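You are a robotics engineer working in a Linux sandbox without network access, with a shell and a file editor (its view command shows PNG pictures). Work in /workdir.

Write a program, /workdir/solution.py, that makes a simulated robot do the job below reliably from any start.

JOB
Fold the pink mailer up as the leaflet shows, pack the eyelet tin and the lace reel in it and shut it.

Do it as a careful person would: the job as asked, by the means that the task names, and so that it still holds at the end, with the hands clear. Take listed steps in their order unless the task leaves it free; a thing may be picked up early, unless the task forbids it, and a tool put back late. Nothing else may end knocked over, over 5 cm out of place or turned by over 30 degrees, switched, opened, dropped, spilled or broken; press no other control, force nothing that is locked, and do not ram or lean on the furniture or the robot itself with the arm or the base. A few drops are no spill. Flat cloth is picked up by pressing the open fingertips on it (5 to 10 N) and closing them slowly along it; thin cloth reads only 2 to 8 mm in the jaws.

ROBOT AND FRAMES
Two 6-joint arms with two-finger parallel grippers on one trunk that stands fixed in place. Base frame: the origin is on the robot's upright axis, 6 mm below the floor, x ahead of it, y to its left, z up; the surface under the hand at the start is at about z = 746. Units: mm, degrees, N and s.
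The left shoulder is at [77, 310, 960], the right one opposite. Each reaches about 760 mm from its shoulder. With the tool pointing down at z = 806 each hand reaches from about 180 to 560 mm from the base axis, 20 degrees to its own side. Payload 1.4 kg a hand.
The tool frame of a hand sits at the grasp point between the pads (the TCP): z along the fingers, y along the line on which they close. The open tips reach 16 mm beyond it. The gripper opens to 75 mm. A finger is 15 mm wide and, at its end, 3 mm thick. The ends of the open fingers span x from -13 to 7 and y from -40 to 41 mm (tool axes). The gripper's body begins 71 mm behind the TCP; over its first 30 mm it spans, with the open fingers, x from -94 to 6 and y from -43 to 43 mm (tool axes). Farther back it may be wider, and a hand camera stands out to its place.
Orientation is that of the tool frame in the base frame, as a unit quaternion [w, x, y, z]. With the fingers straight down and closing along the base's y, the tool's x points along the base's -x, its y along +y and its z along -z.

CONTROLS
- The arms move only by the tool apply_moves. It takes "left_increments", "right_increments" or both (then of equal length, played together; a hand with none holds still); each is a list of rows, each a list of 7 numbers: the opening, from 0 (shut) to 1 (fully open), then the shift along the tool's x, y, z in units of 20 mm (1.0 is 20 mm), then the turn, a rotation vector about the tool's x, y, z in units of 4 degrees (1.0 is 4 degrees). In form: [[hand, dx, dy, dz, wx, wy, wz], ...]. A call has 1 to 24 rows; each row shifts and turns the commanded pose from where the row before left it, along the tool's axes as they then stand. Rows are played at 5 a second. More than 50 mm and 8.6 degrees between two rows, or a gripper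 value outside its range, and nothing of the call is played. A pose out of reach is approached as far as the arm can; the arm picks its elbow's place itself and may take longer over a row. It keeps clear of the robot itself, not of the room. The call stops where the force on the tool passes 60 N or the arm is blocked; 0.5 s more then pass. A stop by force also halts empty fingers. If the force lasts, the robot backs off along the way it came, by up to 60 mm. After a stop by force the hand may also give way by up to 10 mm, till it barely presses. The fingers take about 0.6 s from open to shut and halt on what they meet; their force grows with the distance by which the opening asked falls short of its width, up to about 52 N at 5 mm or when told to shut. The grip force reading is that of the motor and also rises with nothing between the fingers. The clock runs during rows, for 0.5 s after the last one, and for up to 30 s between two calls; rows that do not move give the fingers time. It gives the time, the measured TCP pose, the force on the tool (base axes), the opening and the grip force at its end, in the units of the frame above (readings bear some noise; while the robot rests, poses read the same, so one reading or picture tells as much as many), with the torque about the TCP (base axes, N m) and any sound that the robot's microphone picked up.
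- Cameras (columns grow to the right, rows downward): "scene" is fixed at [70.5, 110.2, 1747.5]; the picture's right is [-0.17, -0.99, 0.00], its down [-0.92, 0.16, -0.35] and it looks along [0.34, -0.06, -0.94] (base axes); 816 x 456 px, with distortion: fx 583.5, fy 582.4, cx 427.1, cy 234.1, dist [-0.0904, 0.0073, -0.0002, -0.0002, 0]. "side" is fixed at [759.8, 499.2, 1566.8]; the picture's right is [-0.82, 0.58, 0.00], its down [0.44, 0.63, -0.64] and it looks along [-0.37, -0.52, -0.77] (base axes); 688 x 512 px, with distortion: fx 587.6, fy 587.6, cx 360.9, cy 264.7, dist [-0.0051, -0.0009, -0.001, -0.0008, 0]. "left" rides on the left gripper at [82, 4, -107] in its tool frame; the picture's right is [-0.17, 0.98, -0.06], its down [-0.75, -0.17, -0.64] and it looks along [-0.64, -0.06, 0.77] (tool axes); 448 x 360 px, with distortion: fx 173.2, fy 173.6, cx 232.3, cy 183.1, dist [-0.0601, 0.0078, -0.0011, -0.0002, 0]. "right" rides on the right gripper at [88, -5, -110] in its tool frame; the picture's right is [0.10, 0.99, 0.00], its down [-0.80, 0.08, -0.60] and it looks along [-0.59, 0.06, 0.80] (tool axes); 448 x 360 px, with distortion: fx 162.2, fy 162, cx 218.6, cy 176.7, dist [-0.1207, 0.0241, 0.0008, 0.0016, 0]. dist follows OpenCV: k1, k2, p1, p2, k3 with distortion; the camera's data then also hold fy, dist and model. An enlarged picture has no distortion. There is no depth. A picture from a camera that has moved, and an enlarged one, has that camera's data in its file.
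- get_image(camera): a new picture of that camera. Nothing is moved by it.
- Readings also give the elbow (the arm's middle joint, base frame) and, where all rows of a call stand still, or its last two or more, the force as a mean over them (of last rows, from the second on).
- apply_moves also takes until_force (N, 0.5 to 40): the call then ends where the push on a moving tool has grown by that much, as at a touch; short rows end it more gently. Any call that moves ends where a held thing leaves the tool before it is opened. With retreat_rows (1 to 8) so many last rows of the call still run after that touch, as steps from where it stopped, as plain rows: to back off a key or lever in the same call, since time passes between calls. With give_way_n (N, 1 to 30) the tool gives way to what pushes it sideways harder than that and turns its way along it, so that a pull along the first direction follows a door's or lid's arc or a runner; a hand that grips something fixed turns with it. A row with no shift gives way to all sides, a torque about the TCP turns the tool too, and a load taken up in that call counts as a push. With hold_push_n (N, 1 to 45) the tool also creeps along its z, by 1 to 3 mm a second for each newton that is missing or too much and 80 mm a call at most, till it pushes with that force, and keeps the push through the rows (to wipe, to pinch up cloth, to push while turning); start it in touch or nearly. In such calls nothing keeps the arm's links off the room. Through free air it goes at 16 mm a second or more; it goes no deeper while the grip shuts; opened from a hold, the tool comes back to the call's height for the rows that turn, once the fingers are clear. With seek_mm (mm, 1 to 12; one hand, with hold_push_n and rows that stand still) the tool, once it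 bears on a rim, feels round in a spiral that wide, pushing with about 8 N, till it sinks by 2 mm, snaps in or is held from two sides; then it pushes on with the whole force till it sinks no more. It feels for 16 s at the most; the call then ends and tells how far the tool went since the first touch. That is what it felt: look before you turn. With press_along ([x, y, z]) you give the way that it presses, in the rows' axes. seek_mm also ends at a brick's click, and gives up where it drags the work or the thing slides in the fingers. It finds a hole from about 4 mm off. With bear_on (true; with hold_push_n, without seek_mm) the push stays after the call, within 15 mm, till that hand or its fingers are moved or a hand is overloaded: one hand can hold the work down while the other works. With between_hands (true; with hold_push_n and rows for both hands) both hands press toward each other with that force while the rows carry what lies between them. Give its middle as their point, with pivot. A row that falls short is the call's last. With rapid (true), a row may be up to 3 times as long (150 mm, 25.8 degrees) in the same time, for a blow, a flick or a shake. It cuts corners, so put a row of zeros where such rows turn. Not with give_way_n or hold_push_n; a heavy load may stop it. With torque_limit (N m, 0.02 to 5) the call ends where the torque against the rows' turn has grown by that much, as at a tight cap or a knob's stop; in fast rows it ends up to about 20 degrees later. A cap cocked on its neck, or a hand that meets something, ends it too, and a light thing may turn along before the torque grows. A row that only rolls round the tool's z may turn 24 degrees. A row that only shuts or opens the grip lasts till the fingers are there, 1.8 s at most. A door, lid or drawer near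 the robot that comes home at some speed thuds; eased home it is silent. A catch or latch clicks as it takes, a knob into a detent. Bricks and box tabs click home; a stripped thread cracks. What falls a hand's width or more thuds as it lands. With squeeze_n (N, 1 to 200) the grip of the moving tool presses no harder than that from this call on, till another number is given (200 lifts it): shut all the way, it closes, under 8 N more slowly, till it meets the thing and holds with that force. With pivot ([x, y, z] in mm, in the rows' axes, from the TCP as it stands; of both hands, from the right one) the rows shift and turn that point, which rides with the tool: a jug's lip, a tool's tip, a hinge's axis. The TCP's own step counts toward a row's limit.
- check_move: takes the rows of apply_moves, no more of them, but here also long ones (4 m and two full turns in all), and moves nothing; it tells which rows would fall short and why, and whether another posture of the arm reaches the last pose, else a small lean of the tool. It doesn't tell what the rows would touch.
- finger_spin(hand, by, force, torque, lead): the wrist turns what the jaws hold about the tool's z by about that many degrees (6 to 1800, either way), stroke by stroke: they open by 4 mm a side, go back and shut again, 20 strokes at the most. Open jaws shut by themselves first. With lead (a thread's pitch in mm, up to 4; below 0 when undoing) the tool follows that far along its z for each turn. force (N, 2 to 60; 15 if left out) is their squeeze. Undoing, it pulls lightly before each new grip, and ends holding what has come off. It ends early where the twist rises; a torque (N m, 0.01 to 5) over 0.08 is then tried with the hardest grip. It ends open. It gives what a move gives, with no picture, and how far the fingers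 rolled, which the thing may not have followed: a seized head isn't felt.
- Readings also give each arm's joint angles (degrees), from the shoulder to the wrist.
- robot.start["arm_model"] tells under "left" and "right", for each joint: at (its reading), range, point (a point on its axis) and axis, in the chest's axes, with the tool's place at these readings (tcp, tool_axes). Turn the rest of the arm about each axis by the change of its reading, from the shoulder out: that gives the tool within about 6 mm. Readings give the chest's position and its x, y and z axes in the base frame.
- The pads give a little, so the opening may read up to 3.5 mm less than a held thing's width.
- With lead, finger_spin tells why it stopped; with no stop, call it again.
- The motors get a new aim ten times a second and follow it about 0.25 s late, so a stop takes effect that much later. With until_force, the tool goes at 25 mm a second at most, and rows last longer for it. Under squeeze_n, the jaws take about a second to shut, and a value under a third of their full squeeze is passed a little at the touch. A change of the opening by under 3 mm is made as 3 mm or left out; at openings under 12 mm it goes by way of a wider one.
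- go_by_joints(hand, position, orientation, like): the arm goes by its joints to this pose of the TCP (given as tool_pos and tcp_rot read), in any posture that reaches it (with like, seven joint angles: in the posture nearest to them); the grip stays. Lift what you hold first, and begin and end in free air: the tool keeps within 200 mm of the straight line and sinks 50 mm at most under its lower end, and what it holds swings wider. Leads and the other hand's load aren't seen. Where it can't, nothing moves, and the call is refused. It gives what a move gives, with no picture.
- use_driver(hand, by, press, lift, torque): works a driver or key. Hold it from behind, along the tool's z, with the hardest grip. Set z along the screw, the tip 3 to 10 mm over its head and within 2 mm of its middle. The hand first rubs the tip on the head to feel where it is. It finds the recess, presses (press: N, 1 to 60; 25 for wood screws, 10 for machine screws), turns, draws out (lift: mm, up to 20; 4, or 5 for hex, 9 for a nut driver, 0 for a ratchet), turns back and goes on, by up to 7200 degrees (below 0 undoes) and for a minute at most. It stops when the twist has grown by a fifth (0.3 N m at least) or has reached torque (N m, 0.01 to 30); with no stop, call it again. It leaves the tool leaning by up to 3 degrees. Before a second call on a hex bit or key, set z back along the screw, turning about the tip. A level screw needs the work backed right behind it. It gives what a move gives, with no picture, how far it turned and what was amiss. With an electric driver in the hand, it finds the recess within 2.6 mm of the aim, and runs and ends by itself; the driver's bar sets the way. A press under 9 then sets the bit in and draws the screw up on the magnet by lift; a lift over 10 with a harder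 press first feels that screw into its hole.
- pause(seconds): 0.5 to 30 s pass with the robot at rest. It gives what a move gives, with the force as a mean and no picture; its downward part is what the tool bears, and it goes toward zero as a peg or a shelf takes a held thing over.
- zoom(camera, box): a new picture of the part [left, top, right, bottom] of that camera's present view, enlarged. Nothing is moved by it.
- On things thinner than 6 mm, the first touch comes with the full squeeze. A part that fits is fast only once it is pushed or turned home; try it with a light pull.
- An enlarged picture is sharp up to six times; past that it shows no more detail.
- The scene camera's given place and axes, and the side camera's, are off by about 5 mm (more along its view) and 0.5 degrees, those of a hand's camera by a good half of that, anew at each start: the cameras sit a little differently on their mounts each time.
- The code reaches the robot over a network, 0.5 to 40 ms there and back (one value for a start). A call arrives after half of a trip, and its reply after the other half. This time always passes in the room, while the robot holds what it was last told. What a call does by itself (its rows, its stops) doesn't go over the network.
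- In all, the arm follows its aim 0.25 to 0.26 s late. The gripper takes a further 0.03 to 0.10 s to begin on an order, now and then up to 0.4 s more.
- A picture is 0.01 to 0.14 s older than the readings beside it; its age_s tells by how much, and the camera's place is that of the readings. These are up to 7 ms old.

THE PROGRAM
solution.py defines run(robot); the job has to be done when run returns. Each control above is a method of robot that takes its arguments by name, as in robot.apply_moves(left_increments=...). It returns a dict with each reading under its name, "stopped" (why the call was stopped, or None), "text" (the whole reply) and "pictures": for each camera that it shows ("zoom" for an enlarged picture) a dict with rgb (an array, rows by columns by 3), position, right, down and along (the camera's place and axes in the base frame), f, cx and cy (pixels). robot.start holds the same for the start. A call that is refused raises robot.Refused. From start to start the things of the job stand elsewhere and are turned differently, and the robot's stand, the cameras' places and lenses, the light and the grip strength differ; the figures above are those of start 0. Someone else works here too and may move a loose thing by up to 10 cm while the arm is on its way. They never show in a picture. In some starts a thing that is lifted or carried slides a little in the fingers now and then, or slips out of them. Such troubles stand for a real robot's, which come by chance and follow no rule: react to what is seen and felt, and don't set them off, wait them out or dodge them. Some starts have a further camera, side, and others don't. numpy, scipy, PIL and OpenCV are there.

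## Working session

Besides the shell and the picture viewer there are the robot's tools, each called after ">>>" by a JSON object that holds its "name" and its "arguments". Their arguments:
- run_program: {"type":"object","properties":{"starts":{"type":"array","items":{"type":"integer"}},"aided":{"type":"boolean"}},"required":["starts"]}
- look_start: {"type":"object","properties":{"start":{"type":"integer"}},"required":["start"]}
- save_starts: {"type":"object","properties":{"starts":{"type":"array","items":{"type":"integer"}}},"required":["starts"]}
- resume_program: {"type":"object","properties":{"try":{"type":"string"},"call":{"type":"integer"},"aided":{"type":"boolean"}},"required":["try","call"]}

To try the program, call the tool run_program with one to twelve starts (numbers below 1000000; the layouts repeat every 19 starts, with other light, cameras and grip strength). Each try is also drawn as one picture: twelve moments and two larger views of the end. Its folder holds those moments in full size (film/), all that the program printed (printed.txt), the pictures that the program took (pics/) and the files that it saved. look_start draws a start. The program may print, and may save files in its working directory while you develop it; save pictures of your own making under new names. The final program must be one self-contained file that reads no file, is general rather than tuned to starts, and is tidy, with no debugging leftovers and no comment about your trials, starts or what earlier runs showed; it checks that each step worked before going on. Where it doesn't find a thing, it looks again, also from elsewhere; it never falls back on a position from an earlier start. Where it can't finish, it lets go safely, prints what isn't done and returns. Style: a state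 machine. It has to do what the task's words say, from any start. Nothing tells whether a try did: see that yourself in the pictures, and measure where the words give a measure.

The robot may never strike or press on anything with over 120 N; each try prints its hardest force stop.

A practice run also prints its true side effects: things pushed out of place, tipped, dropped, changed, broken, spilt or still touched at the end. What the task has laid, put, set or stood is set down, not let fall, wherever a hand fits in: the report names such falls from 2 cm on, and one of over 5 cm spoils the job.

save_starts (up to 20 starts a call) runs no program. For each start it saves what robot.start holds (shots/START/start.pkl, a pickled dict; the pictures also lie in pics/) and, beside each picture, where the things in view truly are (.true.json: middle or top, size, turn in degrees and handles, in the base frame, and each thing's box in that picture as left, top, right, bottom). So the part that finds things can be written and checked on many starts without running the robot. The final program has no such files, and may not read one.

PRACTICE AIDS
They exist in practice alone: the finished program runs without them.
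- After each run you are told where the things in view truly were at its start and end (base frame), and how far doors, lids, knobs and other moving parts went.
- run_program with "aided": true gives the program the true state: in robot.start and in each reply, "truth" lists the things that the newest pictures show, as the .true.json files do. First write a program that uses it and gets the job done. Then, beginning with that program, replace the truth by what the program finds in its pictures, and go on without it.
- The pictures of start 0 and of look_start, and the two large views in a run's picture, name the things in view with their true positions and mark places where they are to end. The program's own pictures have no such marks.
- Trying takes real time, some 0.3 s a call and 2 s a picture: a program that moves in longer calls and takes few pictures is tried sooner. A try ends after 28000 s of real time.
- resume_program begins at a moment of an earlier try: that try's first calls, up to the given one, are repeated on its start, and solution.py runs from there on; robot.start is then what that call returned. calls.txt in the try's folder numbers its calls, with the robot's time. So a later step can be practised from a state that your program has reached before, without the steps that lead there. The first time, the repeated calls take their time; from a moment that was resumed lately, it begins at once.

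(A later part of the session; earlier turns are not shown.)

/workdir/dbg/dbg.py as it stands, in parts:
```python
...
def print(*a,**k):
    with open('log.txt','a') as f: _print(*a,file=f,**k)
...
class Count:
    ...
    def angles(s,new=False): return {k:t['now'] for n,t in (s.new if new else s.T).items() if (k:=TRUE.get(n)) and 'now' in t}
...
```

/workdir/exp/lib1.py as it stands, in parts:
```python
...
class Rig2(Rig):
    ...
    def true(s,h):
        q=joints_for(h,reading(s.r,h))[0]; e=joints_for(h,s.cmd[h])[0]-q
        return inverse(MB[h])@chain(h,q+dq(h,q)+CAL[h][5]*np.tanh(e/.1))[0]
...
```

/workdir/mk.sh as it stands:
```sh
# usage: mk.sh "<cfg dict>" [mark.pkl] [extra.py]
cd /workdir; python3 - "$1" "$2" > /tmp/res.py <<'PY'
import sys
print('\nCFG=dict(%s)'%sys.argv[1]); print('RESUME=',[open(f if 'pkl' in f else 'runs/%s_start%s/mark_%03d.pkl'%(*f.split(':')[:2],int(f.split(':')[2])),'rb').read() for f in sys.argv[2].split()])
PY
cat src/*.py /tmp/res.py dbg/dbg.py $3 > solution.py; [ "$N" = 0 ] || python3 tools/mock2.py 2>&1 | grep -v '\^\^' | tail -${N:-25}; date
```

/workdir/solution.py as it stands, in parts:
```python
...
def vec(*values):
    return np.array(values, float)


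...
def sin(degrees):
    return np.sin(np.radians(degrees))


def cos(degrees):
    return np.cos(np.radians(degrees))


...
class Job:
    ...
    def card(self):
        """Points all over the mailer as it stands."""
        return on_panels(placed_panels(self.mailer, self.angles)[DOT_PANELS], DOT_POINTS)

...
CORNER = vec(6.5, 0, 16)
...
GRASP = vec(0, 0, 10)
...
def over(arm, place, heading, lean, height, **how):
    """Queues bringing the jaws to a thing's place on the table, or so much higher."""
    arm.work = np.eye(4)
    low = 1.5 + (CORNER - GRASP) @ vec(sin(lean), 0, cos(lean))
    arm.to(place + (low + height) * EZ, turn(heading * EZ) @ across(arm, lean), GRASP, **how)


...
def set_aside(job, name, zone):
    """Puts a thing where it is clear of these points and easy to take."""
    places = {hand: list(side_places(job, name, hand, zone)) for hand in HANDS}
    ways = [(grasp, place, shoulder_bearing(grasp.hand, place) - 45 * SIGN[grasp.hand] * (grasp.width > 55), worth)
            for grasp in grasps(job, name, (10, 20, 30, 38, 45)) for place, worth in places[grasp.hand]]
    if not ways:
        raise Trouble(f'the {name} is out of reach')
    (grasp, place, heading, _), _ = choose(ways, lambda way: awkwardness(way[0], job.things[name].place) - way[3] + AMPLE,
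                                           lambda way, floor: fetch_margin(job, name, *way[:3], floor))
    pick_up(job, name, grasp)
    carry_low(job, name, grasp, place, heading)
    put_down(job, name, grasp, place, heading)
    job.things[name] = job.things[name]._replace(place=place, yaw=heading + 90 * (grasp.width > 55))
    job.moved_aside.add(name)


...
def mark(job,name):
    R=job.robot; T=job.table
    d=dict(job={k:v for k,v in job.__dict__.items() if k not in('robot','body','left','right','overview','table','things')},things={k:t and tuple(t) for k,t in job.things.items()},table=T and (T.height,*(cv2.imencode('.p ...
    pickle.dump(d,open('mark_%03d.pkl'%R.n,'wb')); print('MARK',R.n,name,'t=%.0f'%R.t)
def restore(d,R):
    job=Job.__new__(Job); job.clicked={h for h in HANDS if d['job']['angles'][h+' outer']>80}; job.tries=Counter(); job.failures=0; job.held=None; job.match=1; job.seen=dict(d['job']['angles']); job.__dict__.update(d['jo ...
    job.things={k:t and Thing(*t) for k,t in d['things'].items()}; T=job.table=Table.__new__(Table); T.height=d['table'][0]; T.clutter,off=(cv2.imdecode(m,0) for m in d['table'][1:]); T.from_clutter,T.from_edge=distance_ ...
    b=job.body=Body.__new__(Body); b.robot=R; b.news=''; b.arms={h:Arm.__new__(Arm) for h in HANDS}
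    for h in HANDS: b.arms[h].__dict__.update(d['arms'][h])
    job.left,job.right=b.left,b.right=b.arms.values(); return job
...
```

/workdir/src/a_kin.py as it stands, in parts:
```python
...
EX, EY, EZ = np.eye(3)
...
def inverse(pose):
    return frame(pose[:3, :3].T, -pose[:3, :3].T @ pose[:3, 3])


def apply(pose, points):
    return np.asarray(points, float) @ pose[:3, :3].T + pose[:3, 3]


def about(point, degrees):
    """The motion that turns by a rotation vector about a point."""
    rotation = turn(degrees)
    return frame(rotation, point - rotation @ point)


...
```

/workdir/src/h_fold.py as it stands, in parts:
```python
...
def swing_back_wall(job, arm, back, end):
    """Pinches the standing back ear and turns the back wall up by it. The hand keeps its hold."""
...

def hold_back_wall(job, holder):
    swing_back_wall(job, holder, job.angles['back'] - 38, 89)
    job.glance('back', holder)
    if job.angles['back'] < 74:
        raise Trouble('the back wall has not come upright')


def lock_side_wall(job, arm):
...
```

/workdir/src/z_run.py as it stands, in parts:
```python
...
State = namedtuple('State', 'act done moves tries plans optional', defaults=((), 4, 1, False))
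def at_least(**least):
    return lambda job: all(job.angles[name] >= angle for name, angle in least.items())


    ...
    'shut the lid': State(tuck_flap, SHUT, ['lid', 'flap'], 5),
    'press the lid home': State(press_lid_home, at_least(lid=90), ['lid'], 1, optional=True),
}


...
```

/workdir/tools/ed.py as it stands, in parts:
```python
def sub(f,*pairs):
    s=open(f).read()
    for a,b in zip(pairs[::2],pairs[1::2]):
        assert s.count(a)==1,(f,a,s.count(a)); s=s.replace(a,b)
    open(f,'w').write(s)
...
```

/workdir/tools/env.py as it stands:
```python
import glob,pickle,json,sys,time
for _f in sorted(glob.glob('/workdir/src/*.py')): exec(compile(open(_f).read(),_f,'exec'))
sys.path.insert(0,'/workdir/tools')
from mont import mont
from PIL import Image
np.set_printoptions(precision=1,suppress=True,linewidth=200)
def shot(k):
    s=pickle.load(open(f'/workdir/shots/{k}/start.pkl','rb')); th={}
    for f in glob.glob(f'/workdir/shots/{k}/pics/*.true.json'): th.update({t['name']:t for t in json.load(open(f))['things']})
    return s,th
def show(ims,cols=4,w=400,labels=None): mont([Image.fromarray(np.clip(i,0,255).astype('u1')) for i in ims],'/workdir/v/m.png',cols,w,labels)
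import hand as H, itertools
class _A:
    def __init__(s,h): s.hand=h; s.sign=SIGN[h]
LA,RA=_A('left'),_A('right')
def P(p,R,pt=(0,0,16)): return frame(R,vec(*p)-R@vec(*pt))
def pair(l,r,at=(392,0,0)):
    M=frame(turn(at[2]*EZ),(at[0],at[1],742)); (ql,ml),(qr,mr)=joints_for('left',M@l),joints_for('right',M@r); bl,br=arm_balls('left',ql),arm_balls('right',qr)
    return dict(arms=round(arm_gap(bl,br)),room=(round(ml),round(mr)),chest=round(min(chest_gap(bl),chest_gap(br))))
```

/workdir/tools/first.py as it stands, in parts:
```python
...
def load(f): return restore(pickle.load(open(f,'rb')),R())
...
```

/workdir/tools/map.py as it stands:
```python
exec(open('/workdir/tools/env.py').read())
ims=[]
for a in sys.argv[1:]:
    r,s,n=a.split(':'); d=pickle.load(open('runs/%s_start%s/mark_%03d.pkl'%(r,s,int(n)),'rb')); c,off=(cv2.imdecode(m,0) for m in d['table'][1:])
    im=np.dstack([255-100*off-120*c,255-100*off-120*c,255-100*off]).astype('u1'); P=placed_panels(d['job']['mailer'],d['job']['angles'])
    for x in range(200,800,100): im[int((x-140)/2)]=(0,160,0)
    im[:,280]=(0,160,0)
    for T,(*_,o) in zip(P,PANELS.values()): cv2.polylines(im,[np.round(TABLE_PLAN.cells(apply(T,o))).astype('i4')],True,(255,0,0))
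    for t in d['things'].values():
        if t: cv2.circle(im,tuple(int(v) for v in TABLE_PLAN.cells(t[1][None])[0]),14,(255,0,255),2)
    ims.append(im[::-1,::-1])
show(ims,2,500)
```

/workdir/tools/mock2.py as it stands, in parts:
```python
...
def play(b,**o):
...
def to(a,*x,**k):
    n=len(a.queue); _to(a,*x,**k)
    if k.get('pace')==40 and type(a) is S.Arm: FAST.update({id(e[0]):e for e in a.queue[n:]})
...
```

```bash
cd /workdir && cat dbg/dbg.py && cat tools/mock2.py | head -80 && ls tools x && ls runs/093_start7 | head -50
```

```text
# ======== debugging wrapper ========
import pickle, time, traceback, sys
np.set_printoptions(precision=1,suppress=True,linewidth=200)
_print=print
def print(*a,**k):
    with open('log.txt','a') as f: _print(*a,file=f,**k)
TRUE={'pink mailer '+k.replace('wing','lid wing').replace('outer','outer wall').replace('inner','inner wall').replace('top','wall top').replace('flap','tuck flap')+(' wall' if k in('front','back') else ''):k for k in PANELS}
def short(a,lim=1.5): return ' '.join(('%s=%.1f' if k in CFG.get('exact',()) else '%s=%.0f')%(''.join(w[0] for w in k.split()) if ' ' in k else k,a[k]) for k in PANELS if k in a and abs(a[k])>lim)
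class Count:
    def __init__(s,robot): s.robot=robot; s.start=robot.start; s.n=0; s.Refused=robot.Refused; s.T={}; s.new={}; s.t=0; s.W=None; s.note(robot.start); s.trace=(); s.side=None
    def note(s,r):
        s.t=r.get('t',s.t)
        for t in r.get('truth',[]):
            if 'now' in t or 'now' not in s.T.get(t['name'],{}): s.T[t['name']]=s.new[t['name']]=t
        ex=[l for l in r.get('text','').split('\n') if l and not l.startswith(('stops so far','t:','left_','right_','chest')) and 'joints allow' not in l]
        if ex and s.n and 'pictures' not in r or ex and not r.get('pictures'): print('  TEXT',s.n,[e[:150] for e in ex])
    def __getattr__(s,k):
        f=getattr(s.robot,k)
        def g(**kw): s.n+=1; r=f(**kw); s.note(r); return r
        return g
    def angles(s,new=False): return {k:t['now'] for n,t in (s.new if new else s.T).items() if (k:=TRUE.get(n)) and 'now' in t}
    def pose(s,name='pink mailer'):
        m=s.T[name]; return (np.eye(4) if s.W is None else s.W)@frame(turn(EZ*(m['yaw']+90*(name=='pink mailer'))),m['centre'])
def side_zoom(job,half=150,p=(20,0,50)):
    R=job.robot; box=apply(job.mailer,vec(*p)+half*np.array([(1,0,0),(-1,0,0),(0,1,0),(0,-1,0),(0,0,1),(0,0,-1)]))
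    if R.side is None: job.scene(box)
    else: R.zoom(camera='side',box=R.side.box_round(box))
def peek(job,cams=('left','right'),tag=''):
    R=job.robot
    if cams: R.new={}
    for c in cams:
        if c=='side': side_zoom(job,*CFG.get('zoom',()))
        else: R.get_image(camera=c)
    if 'pink mailer' in R.T:
        d=inverse(job.mailer)@R.pose(); print('     ==',tag,R.n,d[:3,3].round(),'%.0f'%turn_of(d[:3,:3])[2],R.T['pink mailer']['tilt'] or '',short(R.angles(True)))
_play=Body.play
def play(s,**o):
    f=traceback.extract_stack()[-2]; k=CFG.get('fine',{}).get(f.name)
    while k and max(len(a.queue) for a in s.arms.values())>k:
        keep={h:(a.queue[k:],a.goal,a.force) for h,a in s.arms.items()}
        for a in s.arms.values(): a.queue=a.queue[:k]
        _play(s,**o); o={}; print('  fine',*['%s %s w%.0f'%(h[0],a.place().round(),a.width) for h,a in s.arms.items()],end=''); peek(JOB,['side'])
        for h,a in s.arms.items(): a.queue=keep[h][0]
    mv=[a for a in s.arms.values() if a.queue]; _play(s,**o)
    if s.robot.trace and mv:
        f=traceback.extract_stack()[-2]
        if f.name=='look': return
        fm=lambda v,k='%.0f':','.join(k%x for x in v)
        print(f.name[:8],*['%s %s off %s F %s w%.0f |'%(a.hand[0],fm(a.place()+a.lag()),fm(-a.lag()),fm(a.force@a.work[:3,:3],'%.1f'),a.width) for a in mv],end='')
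        peek(JOB,[mv[0].hand if c=='own' else OTHER[mv[0].hand] if c=='other' else c for c in s.robot.trace])
Body.play=play
_vinit=View.__init__
VIEWS=[]
def vinit(s,picture,pose): _vinit(s,picture,pose); s.picture=picture; VIEWS.append(s); del VIEWS[:-3]
View.__init__=vinit
def pack_view(v): return dict(v.picture,rgb=cv2.imencode('.png',v.picture['rgb'])[1],pose=v.pose)
def slim(v): return v and dict(v.picture,rgb=v.picture['rgb'].shape,pose=v.pose)
def fat(d): return d and View(dict(d,rgb=np.zeros(d['rgb'],'u1')),d['pose'])
_see=Job.see_mailer
def see(job,moved,*arms):
    R=job.robot; R.new={}
    if R.T or CFG.get('sides'): side_zoom(job,130)
    VIEWS.clear(); pose,ang,match,above=_see(job,moved,*arms); views=VIEWS[:]; aided='pink mailer' in R.T
    pickle.dump(dict(views=[pack_view(v) for v in views],moved=moved,angles=dict(job.angles),seen=job.seen,mailer=job.mailer,true=R.angles(True) if aided else ang,pose=R.pose() if aided else pose,T=R.T,W=R.W,things={k:t and tuple(t) for k,t in job.things.items()}),open('look_%03d.pkl'%R.n,'wb'))
    txt='  see %d (%.0f,%.0f,%.0f) %s'%(R.n,*pose[:2,3],turn_of(pose[:3,:3])[2],short({k:a for k,a in ang.items() if k in moved or abs(a-job.angles[k])>6},-1))
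    if aided:
        d=inverse(pose)@R.pose(); bad={k:a for k,a in R.angles(True).items() if abs(a-ang[k])>6 and k.split()[-1] not in('top','inner')}
        if bad: txt+=' TRUE '+short(bad,-1)
        if np.hypot(*d[:2,3])>2.6 or abs(d[1,0])>.03 or R.T['pink mailer']['tilt']: txt+=' POSE %s %.0f tilt %s'%(d[:3,3].round(),turn_of(d[:3,:3])[2],R.T['pink mailer']['tilt'])
    print(txt+' MATCH %.2f'%match*int(match<.8 and len(arms)>1)); return pose,ang,match,above
Job.see_mailer=see
_find=find_thing
def tell(R,name,t): print('  thing',R.n,name[-4:],*(['%.2f'%t.match,t.place[:2].round(),'%.0f'%t.yaw,*(['err',e.round()] if name in R.T and np.hypot(*(e:=(t.place-R.pose(name)[:3,3])[:2]))>3 else [])] if t else ['LOST']))
def find_thing(view,table,name,*near):
    t=_find(view,table,name,*near)
    if near and near[1]<100: tell(JOB.robot,name,t)
    return t
_look=Job.look
def look(job,*a):
    _look(job,*a); R=job.robot; old=R.__dict__.get('things',{})
    for name,t in job.things.items():
        if name not in old or bool(t)!=bool(old[name]) or t and np.linalg.norm(t.place-old[name].place)>5: tell(R,name,t)
    R.things=dict(job.things)
Job.look=look
_choose=choose
def choose(options,cost,margin):
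    t=time.process_time(); o,m=_choose(options,cost,margin); f=traceback.extract_stack()[-2].name
    if any(g.name=='preparations' for g in traceback.extract_stack()) and f!='best_spot': return o,m
    print('  choose',f,'(%.0f,%.0f,%.0f)'%(*o[:2,3],turn_of(o[:3,:3])[2]) if f=='best_spot' else '%s h%.0f l%.0f w%.0f a%.0f'%o if isinstance(o,Grasp) else '%s h%.0f l%.0f w%.0f a%.0f'%o[0]+' to %s %.0f'%(o[1][:2],o[3]) if f=='set_aside' else getattr(o,'hand',o),'m=%.0f %.0fs'%(m,time.process_time()-t)); return o,m
def mark(job,name):
    R=job.robot; T=job.table
    d=dict(job={k:v for k,v in job.__dict__.items() if k not in('robot','body','left','right','overview','table','things')},things={k:t and tuple(t) for k,t in job.things.items()},table=T and (T.height,*(cv2.imencode('.png',m.astype('u1'))[1] for m in (T.clutter,T.from_edge<0))),overview=slim(job.overview),side=slim(R.side),arms={h:a.__dict__ for h,a in job.body.arms.items()},R=dict(n=R.n,T=R.T,W=R.W),name=name)
    pickle.dump(d,open('mark_%03d.pkl'%R.n,'wb')); print('MARK',R.n,name,'t=%.0f'%R.t)
def restore(d,R):
    job=Job.__new__(Job); job.clicked={h for h in HANDS if d['job']['angles'][h+' outer']>80}; job.tries=Counter(); job.failures=0; job.held=None; job.match=1; job.seen=dict(d['job']['angles']); job.__dict__.update(d['job']); job.robot=R; R.__dict__.update(d['R']); job.overview=fat(d['overview']); R.side=fat(d['side'])
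    job.things={k:t and Thing(*t) for k,t in d['things'].items()}; T=job.table=Table.__new__(Table); T.height=d['table'][0]; T.clutter,off=(cv2.imdecode(m,0) for m in d['table'][1:]); T.from_clutter,T.from_edge=distance_from(T.clutter),distance_from(off)
    b=job.body=Body.__new__(Body); b.robot=R; b.news=''; b.arms={h:Arm.__new__(Arm) for h in HANDS}
    for h in HANDS: b.arms[h].__dict__.update(d['arms'][h])
    job.left,job.right=b.left,b.right=b.arms.values(); return job
class Stop(BaseException): pass
def hit(name,keys): return any(k in name for k in keys)
_perform=perform
def perform(job,name,*a):
    R=job.robot; mark(job,name)
    if hit(name,CFG.get('stop',())): raise Stop
    R.trace=CFG.get('cams',('own',)) if hit(name,CFG.get('trace',())) else ()
    _perform(job,name,*a)
    if hit(name,CFG.get('once',())): mark(job,'end'); raise Stop
_let_go=let_go
def let_go(job):
    print('TROUBLE',job.left.width,job.right.width,[(f.name,f.line[:70]) for f in traceback.extract_tb(sys.exc_info()[2])[1:] if f.name not in('to','add','by','play','<lambda>')]); _let_go(job)
_set=Job.set_mailer
def set_mailer(job,pose):
    R=job.robot; first=job.mailer is None; _set(job,pose)
    if first and 'pink mailer' in R.T: R.W=None; R.W=job.mailer@inverse(R.pose()); print('W',R.W[:3,3],pose[:3,3],'%.0f'%turn_of(pose[:3,:3])[2])
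Job.set_mailer=set_mailer
def run(robot):
    global JOB
    R=Count(robot)
    if RESUME:
        job=restore(min(map(pickle.loads,RESUME),key=lambda d:sum(abs(d['arms'][h]['read']-reading(robot.start,h)).sum() for h in HANDS)),R)
    else:
        job=Job(R); p=robot.start['pictures'].get('side'); R.side=p and View(p,camera_pose(p))
    if RESUME and CFG.get('fresh',1): job.tries=Counter()
    JOB=job; job.angles.update(CFG.get('angles',{}))
    try: work(job); mark(job,'end'); _print('left:',states_left(job)[:1],short(R.angles()))
    except Stop: pass
_fit=fit_arm
def fit_arm(*a):
    m=_fit(*a); print('fit',a[0].hand,m[1],m[0][0][0]); return m
"""dry run of solution.py: kinematic checks and clearances. args: layout number or mark.pkl"""
import sys,pickle,os,traceback,json,glob; sys.path[:0]=['/workdir','/workdir/tools']; ARG=(sys.argv[1:] or ['3'])[0]; PK=os.path.abspath(ARG) if 'pkl' in ARG else None; K=0 if PK else int(ARG); os.chdir('/tmp'); os.environ['OMP_NUM_THREADS']='1'
import solution as S, numpy as np, hand as H
from scipy.spatial.transform import Rotation
if PK: S.RESUME=[open(PK,'rb').read()]
QUIET=os.environ.get('Q')
S.print=lambda *a,**k: print(*a) if a[0] in('TROUBLE','  choose') or ': ' in a[0] else None
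class R:
    Refused=FloatingPointError
    def __init__(s):
        s.start=pickle.load(open(f'/workdir/shots/{K}/start.pkl','rb')); s.r={k:v for k,v in s.start.items() if k!='pictures'}; s.r['text']=''; s.T={h:S.reading(s.r,h) for h in S.HANDS}; s.t=0
    def apply_moves(s,**k):
        s.r=dict(s.r); s.t+=.5+.2*max(len(k.get(h+'_increments',[])) for h in S.HANDS)
        for h,a in S.JOB.body.arms.items():
            T=S.chain(h,a.q)[0]; q=Rotation.from_matrix(T[:3,:3]).as_quat(); s.r[h+'_tcp_rot']=[q[3],*q[:3]]; s.r[h+'_tool_pos']=T[:3,3]; s.r[h+'_gripper_width']=a.grip or (46 if 'pack' in S.CUR else 0)
        return s.r
    def pause(s,seconds): s.t+=seconds; return s.r
    def get_image(s,**k): return dict(s.r,pictures=s.start['pictures'])
    def zoom(s,camera,box): return dict(s.r,pictures={'zoom':s.start['pictures'][camera]})
_p=S._play; SEEN=set()
def play(b,**o):
    job=S.JOB; worst={}; paths=[[q for *_,q in a.queue] or [a.q] for a in b.arms.values()]
    for i in range(max(map(len,paths))): worst['arms']=min(worst.get('arms',99),S.arm_gap(*(a.balls(2*q-a.read_joints(q)[0]) for a,p in zip(b.arms.values(),paths) for q in [p[min(i,len(p)-1)]])))
    for h,a in b.arms.items():
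        for e in a.queue:
            aim,g,q=e; qt=q+(a.errors*S.error_causes(h,q)).sum(0); P=S.inverse(job.mailer)@a.stand@S.chain(h,qt)[0]; qa,room=S.joints_for(h,aim); fast=id(aim) in FAST
            m=H.gaps(P,round(g/3)*3,job.angles,tip=17 if fast else -10) if fast or not QUIET else {'low':99}; m['low']-=15; m['chest']=S.chest_gap(S.arm_balls(h,qa))-22; m['room']=room+3
            mid,rad=a.balls(qt); m['clutter']=(job.table.gaps(mid)-rad).min()+12
            for k,v in m.items(): k=h[0]+' '+k+'!'*(fast and k in S.PANELS); worst[k]=min(worst.get(k,99),v)
    w={k:round(v) for k,v in worst.items() if v<3 and (S.CUR,k) not in SEEN}; SEEN.update((S.CUR,k) for k in w)
    if w: print('  warn',' '.join('%s:%d'%(f.name,f.lineno) for f in traceback.extract_stack() if f.name not in('play','<module>','run','<lambda>','work','perform')),w)
    _p(b,**o)
FAST={}; _to=S.Arm.to
def to(a,*x,**k):
    n=len(a.queue); _to(a,*x,**k)
    if k.get('pace')==40 and type(a) is S.Arm: FAST.update({id(e[0]):e for e in a.queue[n:]})
S.Arm.to=to
S._play=play; S.Body.check_apart=lambda s:None; S.Arm.holds=lambda *a:True; S.peek=lambda *a:None; S.mark=lambda j,n:(None if QUIET and n in S.STATES else print(n),setattr(S,'CUR',n))
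S.Job.see_mailer=lambda j,*m:(j.mailer,j.angles,1,j.overview); S.find_thing=lambda v,t,n,*a:S.JOB.things[n]
def survey(job):
    th={t['name']:t for f in glob.glob(f'/workdir/shots/{K}/pics/*.true.json') for t in json.load(open(f))['things']}; m=th['pink mailer']; v=job.overview=job.scene()
    M,_=S.find_flat_blank(v,S.vec(400,0),m['centre'][2]); job.table=S.Table(v,M); job.set_mailer(M); job.calibrated_at=M[:3,3]
    for n in job.things: t=job.things[n]=S.Thing(1,S.vec(*(th[n]['centre']+M[:3,3]-m['centre'])[:2],job.table.height),th[n]['yaw'],1); job.table.free(t.place)
    S.park(job.body,job.left,job.right)
S.STATES['find the blank']=S.STATES['find the blank']._replace(act=survey)
S.calibrate=lambda job,m:setattr(job,'calibrated_at',m[:3,3])
r=R(); S.run(r); print('mock time',round(r.t))
tools:
calchk.py
cols.py
cols2.py
ed.py
env.py
ev.py
ev2.py
ev3.py
evshow.py
first.py
flatfit.py
hand.py
looks.py
map.py
mock.py
mock2.py
mont.py
sum.py
t1.py
t10.py
t11.py
t12.py
t13.py
t14.py
t15.py
t16.py
t17.py
t18.py
t19.py
t2.py
t20.py
t21.py
t22.py
t23.py
t3.py
t4.py
t5.py
t6.py
t7.py
t8.py
t9.py
tin.py
window.py

x:
body.py
chest.py
ear1.py
edge.py
f1.py
f2.py
gap.py
hs.py
l1.py
noprep.py
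reach.py
slide.py
calls.txt
film
film.png
log.txt
look_056.pkl
look_075.pkl
look_084.pkl
look_102.pkl
look_113.pkl
look_121.pkl
look_133.pkl
look_143.pkl
look_150.pkl
look_161.pkl
look_169.pkl
look_181.pkl
look_189.pkl
look_200.pkl
look_208.pkl
look_216.pkl
look_228.pkl
look_247.pkl
look_267.pkl
look_284.pkl
look_293.pkl
look_312.pkl
look_321.pkl
look_327.pkl
look_354.pkl
look_371.pkl
look_398.pkl
look_408.pkl
look_417.pkl
look_426.pkl
look_440.pkl
look_448.pkl
look_456.pkl
look_464.pkl
look_472.pkl
look_480.pkl
look_488.pkl
look_496.pkl
mark_000.pkl
mark_056.pkl
mark_075.pkl
mark_084.pkl
mark_102.pkl
mark_113.pkl
mark_121.pkl
mark_133.pkl
```

```bash
cd /workdir && python3 - <<'E'
import json,glob
for k in range(19):
    th={t['name']:t for f in glob.glob(f'shots/{k}/pics/*.true.json') for t in json.load(open(f))['things']}
    print(k,*[f"{n[-6:]}({th[n]['centre'][0]:.0f},{th[n]['centre'][1]:.0f},{th[n]['yaw']:.0f})" for n in ('pink mailer','eyelet tin','lace reel') if n in th])
E
python3 tools/sum.py 093_start7 290 460
```

```text
0 mailer(334,-16,-101) et tin(511,215,-42) e reel(435,-224,5)
1 mailer(266,50,-93) et tin(370,323,-50) e reel(392,-189,140)
2 mailer(381,-137,-97) et tin(517,48,59) e reel(427,-336,111)
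3 mailer(363,-92,-91) et tin(591,98,-33) e reel(594,-360,-3)
4 mailer(436,-11,-81) et tin(687,296,-120) e reel(616,-177,-180)
5 mailer(234,114,-90) et tin(370,318,-57) e reel(479,22,160)
6 mailer(429,142,-77) et tin(597,7,24) e reel(538,385,135)
7 mailer(268,-76,-128) et tin(466,153,123) e reel(230,-335,-101)
8 mailer(369,134,-69) et tin(570,6,-132) e reel(415,370,105)
9 mailer(330,-178,-107) et tin(513,-26,96) e reel(499,-405,-115)
10 mailer(471,31,-86) et tin(659,292,55) e reel(635,-157,-143)
11 mailer(421,-40,-103) et tin(500,-251,-171) e reel(665,130,99)
12 mailer(338,-62,-134) et tin(591,62,179) e reel(296,-293,-140)
13 mailer(290,125,-91) et tin(420,-139,141) e reel(412,330,23)
14 mailer(324,67,-96) et tin(473,-219,-71) e reel(494,256,87)
15 mailer(438,26,-141) et tin(664,92,-6) e reel(388,-167,140)
16 mailer(435,-28,-73) et tin(622,224,-160) e reel(619,-188,49)
17 mailer(390,85,-95) et tin(589,230,172) e reel(491,-199,-46)
18 mailer(304,71,-125) et tin(524,195,-126) e reel(372,-297,16)
## 093_start7 left: ['pack the lace reel'] front=89 back=90 lfe=90 lbe=90 lo=90 lt=94 li=85 rfe=90 rbe=90 ro=90 rt=87 ri=92
312 shift | (L,None) (445,27,-0); 321 press L tab home (447,27,-2) back=88 rfe=112 TRUE rfe=101 [click] [L hand out of reach,approached as far as arm can: row 2 ( [L hand out of reach,approached as far as arm can: row 7 ( [L hand out of reach,approached as far as arm can: row 2 ( [L hand out of reach,approached as far as arm can: row 2 ( !! an arm falls short of its aim in press_on_side_wall [L hand out of reach,approached as far as arm can: row 6 ( [L hand out of reach,approached as far as arm can: row 1 ( (473,38,-9) back=87; 354 raise R outer (471,42,-8) ro=49 rt=57 ri=6; 371 lock R inner (468,41,-8) back=86 ro=88 rt=84 ri=9; 398 press R tab home [click] (467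,40,-8) back=87; 408 press L tab again (468,40,-8) back=87; 417 press L tab again (468,40,-8) back=87; 426 pack eyelet tin | L h-22 l35 w41 a10 m=-1 (467,2,-21) POSE [0 -3 0] -0 tilt 0; 440 pack lace reel | R h-107 l35 w48 a0 m=-16 | R h63 l10 w48 a0 to [500 -290] 7 m=-11 !! R hand would come too near chest in set_aside>pick_up>over (468,1,-21); 448 pack lace reel | R h90 l35 w48 a0 m=-18 | R h60 l10 w48 a0 to [500 -290] 7 m=-13 !! R hand would come too near chest in set_aside>pick_up>over (468,1,-21); 456 pack lace reel | R h-105 l35 w48 a0 m=-16 | R h-65 l10 w48 a0 to [500 -290] 7 m=-12 !! R hand would come too near chest in set_aside>pick_up>over (468,1,-21)
```

```bash
cd /workdir && cat tools/ed.py && python3 - <<'E'
exec(open('tools/ed.py').read())
sub('i_room','''    low = 1.5 + (CORNER - GRASP) @ vec(sin(lean), 0, cos(lean))''','''    low = 1.5 + (CORNER - GRASP) @ vec(abs(sin(lean)), 0, cos(lean))''',
'(10, 20, 30, 38, 45))','(-25, -12, 0, 10, 20, 30, 38, 45))')
E
cat > tools/grid.py <<'E'
"""best fetch margin over a grid of thing places. args: mark.pkl name"""
import sys,pickle,os,time; sys.path[:0]=['/workdir']; pk=open(sys.argv[1],'rb').read(); os.chdir('/tmp'); os.environ['OMP_NUM_THREADS']='1'
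import solution as S, numpy as np
class R: Refused=FloatingPointError
job=S.JOB=S.restore(pickle.loads(pk),R()); name=[n for n in job.things if sys.argv[2] in n][0]
S.print=lambda *a,**k:print(*a)
class Done(Exception): pass
def pick(*a): raise Done
S.pick_up=pick
for p in eval(sys.argv[3]):
    job.things[name]=job.things[name]._replace(place=S.vec(*p,job.table.height)); print(p,end='')
    try: S.set_aside(job,name,job.card())
    except Done: pass
    except S.Trouble as e: print(e)
E
N=0 sh mk.sh "" && python3 tools/grid.py runs/093_start7/mark_440.pkl reel "[(244,-330),(230,-335),(200,-335),(170,-335),(200,-400),(220,-250),(260,-250)]"
```

```text
def sub(f,*pairs):
    s=open(f).read()
    for a,b in zip(pairs[::2],pairs[1::2]):
        assert s.count(a)==1,(f,a,s.count(a)); s=s.replace(a,b)
    open(f,'w').write(s)
def cut(f,a,b,new):
    s=open(f).read(); i=s.index(a); j=s.index(b,i) if b else len(s); open(f,'w').write(s[:i]+new+s[j:])
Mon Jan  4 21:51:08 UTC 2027
(244, -330)  choose set_aside right h63 l10 w48 a0 to [ 500. -290.] 7 m=-10 3s
(230, -335)  choose set_aside right h63 l10 w48 a0 to [ 500. -290.] 7 m=-24 2s
(200, -335)  choose set_aside right h13 l10 w48 a0 to [ 500. -290.] 6 m=-31 2s
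(170, -335)  choose set_aside right h13 l10 w48 a0 to [ 500. -290.] 6 m=-54 2s
(200, -400)  choose set_aside right h-17 l10 w48 a0 to [ 500. -290.] 6 m=-30 2s
(220, -250)  choose set_aside right h-7 l10 w48 a0 to [ 500. -290.] 7 m=-29 3s
(260, -250)  choose set_aside right h63 l10 w48 a0 to [ 500. -290.] 7 m=7 2sTraceback (most recent call last):
  File "<stdin>", line 2, in <module>
  File "<string>", line 2, in sub
FileNotFoundError: [Errno 2] No such file or directory: 'i_room'
```

```bash
cd /workdir && sed -n 60,132p src/a_kin.py && python3 tools/map.py 093:7:440
```

```text
# ---------------------------------------------------------------- arm kinematics

WRIST = vec(-44, 0, -166.3)
JOINT_LOW = vec(-148, -88, 2, -88, 2, -118)
JOINT_HIGH = vec(173, 118, 175, 88, 178, 118)
JOINT_HOME = vec(0, 0, 90, 0, 90, 0)


def chain(hand, q):
    """Tool pose, joint places and joint axes at the joint angles q."""
    s = SIGN[hand]
    links = [vec(60, 300 * s, 960), vec(20, 0, 0), vec(0, 0, 264), vec(245, 0, 60), vec(74, 0, 0), vec(0, 0, 0)]
    local_axes = [-s * EZ, EY, EY, EY, s * EZ, -s * EX]
    place, rotation, places, axes = np.zeros(3), np.eye(3), [], []
    for link, axis, angle in zip(links, local_axes, q - JOINT_HOME):
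        place = place + rotation @ link
        places.append(place)
        axes.append(rotation @ axis)
        rotation = rotation @ turn(axis * angle)
    rotation = rotation @ np.column_stack([-EZ, EY, EX])
    return frame(rotation, place - rotation @ WRIST), np.array(places), np.array(axes)


def joints_for(hand, pose):
    """Joint angles for a tool pose, and how many degrees they stay inside their limits."""
    s = SIGN[hand]
    wrist = apply(pose, WRIST) - vec(60, 300 * s, 960)
    heading = np.degrees(np.arctan2(wrist[1], wrist[0]))
    tool = turn(-heading * EZ) @ pose[:3, :3]
    pitch = np.arctan2(-tool[2, 2], tool[0, 2])
    swing = np.degrees(np.arcsin(np.clip(tool[1, 2], -1, 1)))
    rest = turn(-swing * EZ) @ turn(-np.degrees(pitch) * EY) @ tool
    roll = np.degrees(np.arctan2(rest[2, 1], rest[1, 1]))
    out = np.hypot(wrist[0], wrist[1]) - 20 - 74 * np.cos(pitch)
    up = wrist[2] + 74 * np.sin(pitch)
    upper, fore, span = 264.0, np.hypot(245, 60), np.hypot(out, up)
    bend = np.arccos(np.clip((span ** 2 - upper ** 2 - fore ** 2) / (2 * upper * fore), -1, 1))
    shoulder = np.degrees(np.arctan2(out, up) - np.arctan2(fore * np.sin(bend), upper + fore * np.cos(bend)))
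    elbow = np.degrees(bend + np.arctan2(60, 245))
    q = vec(-s * heading, shoulder, elbow, np.degrees(pitch) - shoulder - elbow + 90, 90 + s * swing, -s * roll)
    return q, min(np.min(q - JOINT_LOW), np.min(JOINT_HIGH - q), (upper + fore - 8 - span) / 2)


CHEST_FRONT, CHEST_TOP = 150, 835
HAND_BALLS = np.array(2 * [(0, 0, 10, 7), (-10, 0, -10, 17), (-22, 0, -35, 28)]
                      + [(-44, 0, -112, 30), (-44, 0, -140, 30), (85, 0, -115, 21), (50, 0, -125, 12), (15, 0, -125, 12)]
                      + [(x, y, -72, 26) for x in (-14, -72) for y in (-21, 21)], float)
JAW_SIDES = np.array([-1] * 3 + [1] * 3 + [0] * 5 + [-1, 1] * 2)


def arm_balls(hand, q, grip=0):
    """Middles and radii of balls that cover the fingers, the hand, the wrist motors and the forearm."""
    pose, places, axes = chain(hand, q)
    out = SIGN[hand] * axes[4]
    arm = [places[4], places[4] + 40 * out, places[4] + 75 * out, places[3],
           *(places[3] + k * (places[2] - places[3]) for k in (0.2, 0.4, 0.6))]
    x, y, z, radii = HAND_BALLS.T
    opened = np.c_[x, JAW_SIDES * np.maximum(abs(y), 0.62 * grip), z]
    return np.vstack([apply(pose, opened), arm]), np.r_[radii, 36, 38, 38, 42, 32, 32, 32]


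def chest_gap(balls):
    middles, radii = balls
    beyond = middles[:, [0, 2]] - (CHEST_FRONT, CHEST_TOP)
    plate = np.linalg.norm(np.maximum(beyond, 0), axis=1) + np.minimum(beyond.max(1), 0)
    post = np.hypot(middles[:, 0] - 60, abs(middles[:, 1]) - 300) - 50 + np.maximum(middles[:, 2] - 1000, 0)
    return (np.minimum(plate, post) - radii).min()


def arm_gap(one, other):
    return (np.linalg.norm(one[0][:, None] - other[0], axis=2) - one[1][:, None] - other[1]).min()
```

```bash
cd /workdir && python3 - <<'E'
exec(open('tools/ed.py').read())
sub('src/i_room.py','''    low = 1.5 + (CORNER - GRASP) @ vec(sin(lean), 0, cos(lean))''','''    low = 1.5 + (CORNER - GRASP) @ vec(abs(sin(lean)), 0, cos(lean))''',
'(10, 20, 30, 38, 45))','(-25, -12, 0, 10, 20, 30, 38, 45))')
E
N=0 sh mk.sh "" && python3 tools/grid.py runs/093_start7/mark_440.pkl reel "[(244,-330),(230,-335),(200,-335),(170,-335),(200,-400),(220,-250),(260,-250)]"
```

```text
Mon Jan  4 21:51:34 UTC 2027
(244, -330)  choose set_aside right h-7 l-12 w48 a0 to [ 450. -300.] 5 m=10 2s
(230, -335)  choose set_aside right h-27 l-12 w48 a0 to [ 450. -300.] 5 m=9 2s
(200, -335)  choose set_aside right h13 l-12 w48 a0 to [ 450. -300.] 5 m=-9 4s
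(170, -335)  choose set_aside right h3 l-25 w48 a0 to [ 450. -300.] 5 m=-30 3s
(200, -400)  choose set_aside right h3 l-12 w48 a0 to [ 460. -320.] 5 m=-2 3s
(220, -250)  choose set_aside right h13 l-12 w48 a0 to [ 450. -300.] 5 m=6 3s
(260, -250)  choose set_aside right h53 l0 w48 a0 to [ 500. -290.] 7 m=10 1s
```

View /workdir/shots/7/pics/000_scene.png

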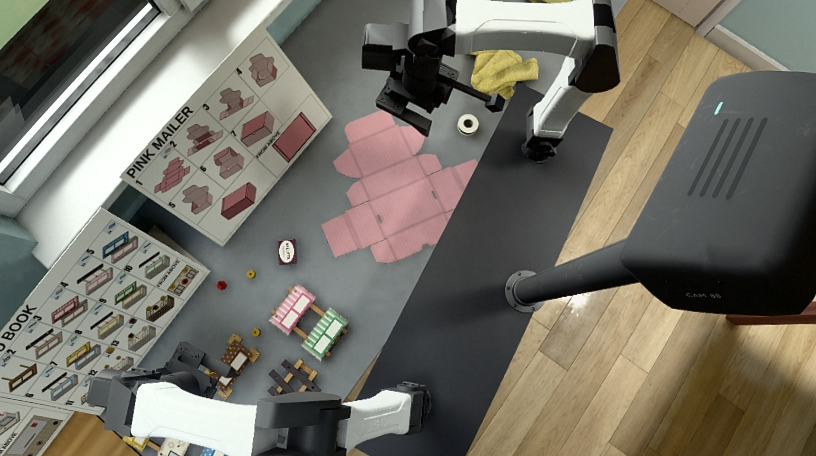

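```bash
cd /workdir && cat lk.sh; for k in 2 3 4 6 7 8 9 10 11 12 13 15; do echo "== $k"; python3 tools/sum.py 093_start$k | tr ';' '\n' | grep -E 'lock|press [LR] tab' | sed -e 's/L hand out of reach,approached as far as arm can: row/LOOR/g' -e 's/R hand out of reach,approached as far as arm can: row/ROOR/g' | cut -c1-230; done
```

```text
# lk.sh try : lock trace
cd /workdir; cat runs/$1/log.txt | sed -E 's/\b(lw|rw|flap|lid|r[oti])=-?[0-9]\b ?//g; s/\b(rbe|rfe|lbe|lfe)=(8[7-9]|9[0-9]|10[0-3])\b ?//g; s/\blo=(89|90|91) ?//; s/ +/ /g; s/\.0\b//g; s/\. / /g; s/\.\]/]/g; s/\[ /[/g' | cut -c1-170
== 2
 302 lock L inner (406,-76,2) back=88 [click] (408,-74,0) back=87 lo=91 lt=92 li=93
 343 lock R inner (403,-64,-0) back=85 ro=90 rt=95 ri=98
 370 press R tab home [click] (405,-65,-0) back=87
== 3
 242 lock L inner (396,-92,0) back=88 [click] (397,-91,1) back=88 lo=90 lt=82 li=8
 283 lock R inner (393,-84,-2) back=87 ro=88 rt=98 ri=13
 310 press R tab home [click] (393,-85,-2) back=90
== 4
 301 lock L inner (390,-43,2) back=89 ro=12 rt=6 TRUE ro=0 (392,-34,2) back=79 lo=89 lt=87 li=24
 332 press L tab home (394,-33,1) back=88 rbe=107 [click] (394,-33,1) back=88
 364 lock R inner [click] (382,-20,2) back=88 ro=89 rt=96 ri=92
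== 6
 291 lock L inner (399,7,-1) back=88 rbe=102 (393,10,-0) back=80 lbe=103 lo=92 lt=86 li=97
 319 press L tab home (395,12,-3) back=88 TRUE rbe=87 [click] [LOOR 5 ( (396,12,-3) back=89
 354 lock R inner (389,18,-2) back=88 ro=91 rt=96 ri=90
 379 press R tab home [click] (388,17,-2) back=88
== 7
 284 lock L inner (416,-34,-6) back=90 (426,-30,-11) back=78 lo=91 lt=87 li=2 | (440,30,0) m=8
 321 press L tab home (447,27,-2) back=88 rfe=112 TRUE rfe=101 [click] [LOOR 2 ( [LOOR 7 ( [LOOR 2 ( [LOOR 2 ( !! an arm falls short of its aim in press_on_side_wall [LOOR 6 ( [LOOR 1 ( (473,38,-9) back=87
 371 lock R inner (468,41,-8) back=86 ro=88 rt=84 ri=9
 398 press R tab home [click] (467,40,-8) back=87
 408 press L tab again (468,40,-8) back=87
 417 press L tab again (468,40,-8) back=87
== 8
 292 lock L inner (401,37,-5) back=88 rbe=102 tilt 1 [click] (401,43,-4) back=90 lo=89 lt=65 li=25
 333 lock R inner (398,50,-3) back=90 ro=88 rt=85 ri=106
 361 press R tab home [click] (399,50,-3) back=92
== 9
 290 lock L inner (391,-73,5) back=88 ro=22 TRUE ro=0 (393,-67,4) back=78 lo=88 lt=70 li=90 | (410,-30,0)
 329 press L tab home (413,-28,-2) back=89 [click] (414,-29,-3) back=89
 361 lock R inner [click] (416,-29,-3) back=88 ro=90 rt=81 ri=93
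== 10
 353 lock L inner (406,-39,-4) back=88 (406,-37,-3) back=80 lo=89 lt=88 li=4
 386 press L tab home (405,-36,-3) back=82 lbe=104 TRUE rfe=97 tilt 2 [click] (405,-36,-5) back=87
 419 lock R inner (398,-33,-5) back=88 ro=90 rt=94 ri=10
 448 press R tab home [click] (399,-34,-5) back=90
== 11
 299 lock L inner (407,-64,-2) back=90 rfe=99 TRUE rw=0 (407,-62,-2) back=83 lo=88 lt=94 li=98 TRUE rw=0
 330 press L tab home (407,-63,-2) back=85 TRUE rw=0 tilt 2 [click] [LOOR 4 ( [LOOR 1 ( (404,-62,-3) back=89
 368 lock R inner (402,-61,-3) back=89 ro=89 rt=96 ri=2
 395 press R tab home [click] (400,-61,-3) back=90
== 12
 333 lock L inner (400,-44,-2) back=83 flap=-16 lw=18 rbe=104 ro=28 TRUE back=90 rw=0 ro=0 [click] (400,-39,-2) back=88 lo=89 lt=94 li=93 TRUE lw=-2
 379 lock R inner [click] (390,-33,-1) back=88 ro=90 rt=98 ri=96 TRUE lw=-1
== 13
 308 lock L inner (378,24,4) back=88 [LOOR 3 ( [LOOR 1 ( [LOOR 3 ( [LOOR 3 ( [LOOR 1 ( [LOOR 1 ( !! an arm falls short of its aim in draw_tab_in [ROOR 1 (376,26,3) back=75 lo=89 lt=74 li=29 | (430,10,0) m=3
 362 press L tab home (444,12,-1) back=89 TRUE ro=1 tilt 3 [LOOR 20 [LOOR 1 ( [LOOR 1 ( !! an arm falls short of its aim in press_on_side_wall (439,14,-2) back=76
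 401 lock R inner (435,21,-2) back=76 ro=92 rt=60 ri=8 TRUE rw=0
 426 press R tab home [click] (434,20,-2) back=83 TRUE rw=0
 435 press L tab again [click] (434,21,-3) back=85 TRUE lw=-1
== 15
 435 lock L inner (392,-35,-3) back=89 rbe=98 ro=32 TRUE rbe=91 ro=0 (398,-29,-6) back=78 lo=88 lt=46 li=66
 464 press L tab home (398,-33,-7) back=88 ro=42 rt=30 TRUE rbe=87 ro=0 [LOOR 23 [click] [LOOR 4 ( [LOOR 1 ( (397,-30,-8) back=88 TRUE lw=-1
 504 lock R inner [stopped in row 5 (R hand): held thing L tool
 530 press R tab home [click] (388,-25,-8) back=87 TRUE rw=-1
```

```bash
cd /workdir && grep -n "out of reach" runs/093_start{6,7,11,13,15}/log.txt | cut -c1-260 | sed -e 's/runs.093_//; s/log.txt//; s/hand out of reach, approached as far as the arm can//' | head -40; cat x/gap.py
```

```text
start6/:62:  TEXT 329 ['left : row 5 (row 5: the arm would meet the other arm; short by 8.0 mm and 0.0 degrees)']
start7/:92:  TEXT 330 ['left : row 2 (row 2: the arm would meet the other arm; short by 9.0 mm and 0.0 degrees)']
start7/:93:  TEXT 334 ['left : row 7 (row 7: the arm would meet the other arm; short by 9.0 mm and 1.0 degrees)']
start7/:94:  TEXT 337 ['left : row 2 (row 2: the arm would meet the other arm; short by 14.0 mm and 2.0 degrees)']
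start7/:95:  TEXT 340 ['left : row 2 (row 2: the arm would meet the other arm; short by 24.0 mm and 3.0 degrees)']
start7/:98:  TEXT 343 ['left : row 6 (row 6: the arm would meet the other arm; short by 11.0 mm and 0.0 degrees)']
start7/:99:  TEXT 346 ['left : row 1 (row 1: the arm would meet the other arm; short by 28.0 mm and 2.0 degrees)', 'right hand out of reach, approached as far as the arm can: row 1 (row 1: the 
start11/:66:  TEXT 340 ['left : row 4 (row 4: the arm would meet the other arm; short by 6.0 mm and 0.0 degrees)']
start11/:67:  TEXT 343 ['left : row 1 (row 1: the arm would meet the other arm; short by 11.0 mm and 0.0 degrees)']
start13/:63:  TEXT 322 ['left : row 3 (row 3: the arm would meet the other arm; short by 5.0 mm and 1.0 degrees)']
start13/:64:  TEXT 325 ['left : row 1 (row 1: the arm would meet the other arm; short by 11.0 mm and 2.0 degrees)']
start13/:66:  TEXT 330 ['left : row 3 (row 3: the arm would meet the other arm; short by 3.0 mm and 1.0 degrees)']
start13/:68:  TEXT 335 ['left : row 3 (row 3: the arm would meet the other arm; short by 7.0 mm and 1.0 degrees)']
start13/:69:  TEXT 338 ['left : row 1 (row 1: the arm would meet the other arm; short by 19.0 mm and 4.0 degrees)']
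start13/:70:  TEXT 341 ['left : row 1 (row 1: the arm would meet the other arm; short by 31.0 mm and 6.0 degrees)']
start13/:73:  TEXT 344 ['right : row 1 (row 1: the arm would meet the other arm; short by 10.0 mm and 2.0 degrees)']
start13/:83:  TEXT 369 ['left : row 20 (row 20: the arm would meet the other arm; short by 16.0 mm and 4.0 degrees)']
start13/:84:  TEXT 372 ['left : row 1 (row 1: the arm would meet the other arm; short by 17.0 mm and 4.0 degrees)']
start13/:85:  TEXT 375 ['left : row 1 (row 1: the arm would meet the other arm; short by 18.0 mm and 4.0 degrees)']
start15/:95:  TEXT 471 ['left : row 23 (row 23: the arm would meet the other arm; short by 5.0 mm and 0.0 degrees)']
start15/:97:  TEXT 476 ['left : row 4 (row 4: the arm would meet the other arm; short by 17.0 mm and 1.0 degrees)']
start15/:98:  TEXT 479 ['left : row 1 (row 1: the arm would meet the other arm; short by 16.0 mm and 1.0 degrees)', 'right hand out of reach, approached as far as the arm can: row 1 (row 1: the
_p3=_play
def _play(b,**o):
    paths=[[joints_for(h,aim)[0] for aim,*_ in a.queue] or [joints_for(h,a.commanded)[0]] for h,a in b.arms.items()]
    best=[]
    for i in range(max(map(len,paths))):
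        (A,ra),(B,rb)=(arm_balls(h,p[min(i,len(p)-1)]) for h,p in zip(HANDS,paths))
        d=cdist(A,B)-ra[:,None]-rb; best.append((round(d.min()),i+1,*map(int,np.unravel_index(d.argmin(),d.shape))))
    if min(best)[0]<45: _print('  ',[f.name[:6] for f in traceback.extract_stack() if 'play' not in f.name][-1],min(best),end='')
    _p3(b,**o)
def preparations(*a): return ()
```

```bash
cd /workdir && for m in 7:321 13:308 13:362 15:464 11:330 6:319 4:332 9:329 10:386; do k=${m%:*}; c=${m#*:}; N=0 sh mk.sh "once=['lock','press']" "" x/gap.py >/dev/null; echo "== $m"; Q=1 python3 tools/mock2.py runs/093_start$k/mark_$c.pkl | cut -c1-400; done
```

```text
== 7:321
   press_ (-1, 24, 16, 17)   press_ (-5, 2, 16, 17)   press_ (-6, 5, 13, 17)end
mock time 24
== 13:308
   roll_s (1, 12, 17, 17)   roll_s (-6, 3, 17, 17)   draw_t (-5, 3, 17, 17)   draw_t (-5, 3, 17, 17)   draw_t (-5, 3, 17, 17)   lock_s (-6, 4, 17, 17)end
mock time 33
== 13:362
   press_ (-7, 24, 16, 17)   press_ (-12, 8, 17, 14)   press_ (-7, 2, 16, 17)end
mock time 24
== 15:464
   press_ (-1, 20, 13, 17)   press_ (3, 3, 16, 17)   press_ (-10, 5, 13, 17)end
mock time 24
== 11:330
   press_ (-2, 24, 16, 17)   press_ (-6, 2, 16, 17)   press_ (-6, 2, 16, 17)end
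mock time 24
== 6:319
   press_ (0, 24, 16, 17)   press_ (-3, 2, 16, 17)   press_ (-4, 5, 13, 17)end
mock time 24
== 4:332
   press_ (12, 24, 14, 14)   press_ (11, 8, 17, 14)   press_ (7, 5, 13, 17)end
mock time 24
== 9:329
   press_ (18, 21, 13, 14)   press_ (16, 6, 13, 12)   press_ (17, 1, 13, 12)end
mock time 24
== 10:386
   press_ (-1, 21, 13, 14)   press_ (1, 5, 13, 12)   press_ (1, 1, 13, 12)end
mock time 24
```

```bash
cd /workdir && python3 - <<'E'
exec(open('tools/ed.py').read())
sub('src/h_fold.py','''def hold_back_wall(job, holder):
    swing_back_wall(job, holder, job.angles['back'] - 38, 89)
''','''def hold_back_wall(job, holder):
    """Holds the back wall upright by its ear, and swings that out a little to make room for the other arm."""
    swing_back_wall(job, holder, job.angles['back'] - 38, 89)
    ajar = about(vec(49, 75 * holder.sign, 0), -16 * holder.sign * EZ) @ inverse(job.mailer) @ holder.goal
    holder.to(apply(ajar, holder.point), ajar[:3, :3], force=holder.force @ job.mailer[:3, :3], swing=4)
    job.body.play()
''')
sub('src/z_run.py',"""    'press the lid home': State(press_lid_home, at_least(lid=90), ['lid'], 1, optional=True),
""","""    'press the lid home': State(press_lid_home, at_least(lid=90), ['lid'], 1, optional=True),
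    'make the lid stay down': State(press_lid_home, at_least(lid=83), ['lid'], 2),
""")
E
for m in 7:321 13:308 13:362 15:464 11:330 ; do k=${m%:*}; c=${m#*:}; N=0 sh mk.sh "once=['lock','press']" "" x/gap.py >/dev/null; echo "== $m"; Q=1 python3 tools/mock2.py runs/093_start$k/mark_$c.pkl | cut -c1-400; done; cat ml.sh; cat tools/window.py
```

```text
== 7:321
   press_ (19, 24, 14, 14)   press_ (16, 8, 17, 14)   press_ (19, 3, 14, 14)end
mock time 25
== 13:308
   roll_s (40, 12, 17, 17)   roll_s (34, 3, 17, 17)   draw_t (34, 2, 17, 17)   draw_t (34, 2, 17, 17)   draw_t (34, 2, 17, 17)   lock_s (31, 4, 17, 17)end
mock time 34
== 13:362
   press_ (8, 24, 14, 14)   press_ (2, 8, 17, 14)   press_ (8, 3, 14, 14)end
mock time 25
== 15:464
   press_ (32, 25, 14, 14)   press_ (30, 8, 17, 14)   press_ (32, 2, 14, 14)end
mock time 26
== 11:330
   press_ (21, 23, 14, 14)   press_ (7, 8, 17, 14)   press_ (21, 1, 17, 14)end
mock time 25
cd /workdir; for k in $*; do echo $k; done | xargs -P2 -I{} sh -c 'Q=1 python3 tools/mock2.py {} > /tmp/m{}.txt 2>&1'; for k in $*; do printf "$k: "; grep -v "inner!': -1}\|^end\|^left: \[\]\|^mock\|^shift\|^move" /tmp/m$k.txt | sed 's/  choose //;s/shift_mailer/shift/;s/fold_first_ear//;s/ m=10//;s/ [0-3]s$//;s/best_spot //' | tr -d "'" | uniq | tr '\n' ';'; echo; done
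exec(open('/workdir/tools/env.py').read())
class R: start=shot(0)[0]; Refused=KeyError
class T:
    height=740.5
    def gaps(p): return np.full(len(p),99.)
    inset=gaps
AMPLE=30
job=Job(R); job.table=T; job.set_mailer(frame(origin=(390,-30,742)))
G=[(x,-30,0) for x in (290,320,350,370,390,410,430,450)]+[(400,y,a) for y,a in((-110,0),(-70,0),(10,0),(50,0),(-30,-10),(-30,10))]+[(340,y,a) for y,a in((-110,0),(70,0),(-30,-15),(-30,15))]
print(' '*14,*['%4d'%g[0] for g in G]);print(' '*14,*['%4d'%g[1] for g in G]);print(' '*14,*['%4d'%g[2] for g in G])
N=list(STATES); N.insert(3,N[3])
for n in N:
    if not STATES[n].folds: continue
    r=Rehearsal(job,STATES[n].act); print(n[-14:],*['%4d'%r.margin(motion=frame(turn(a*EZ),(x,y,742))@inverse(job.mailer)) for x,y,a in G]); job.angles=r.angles
```

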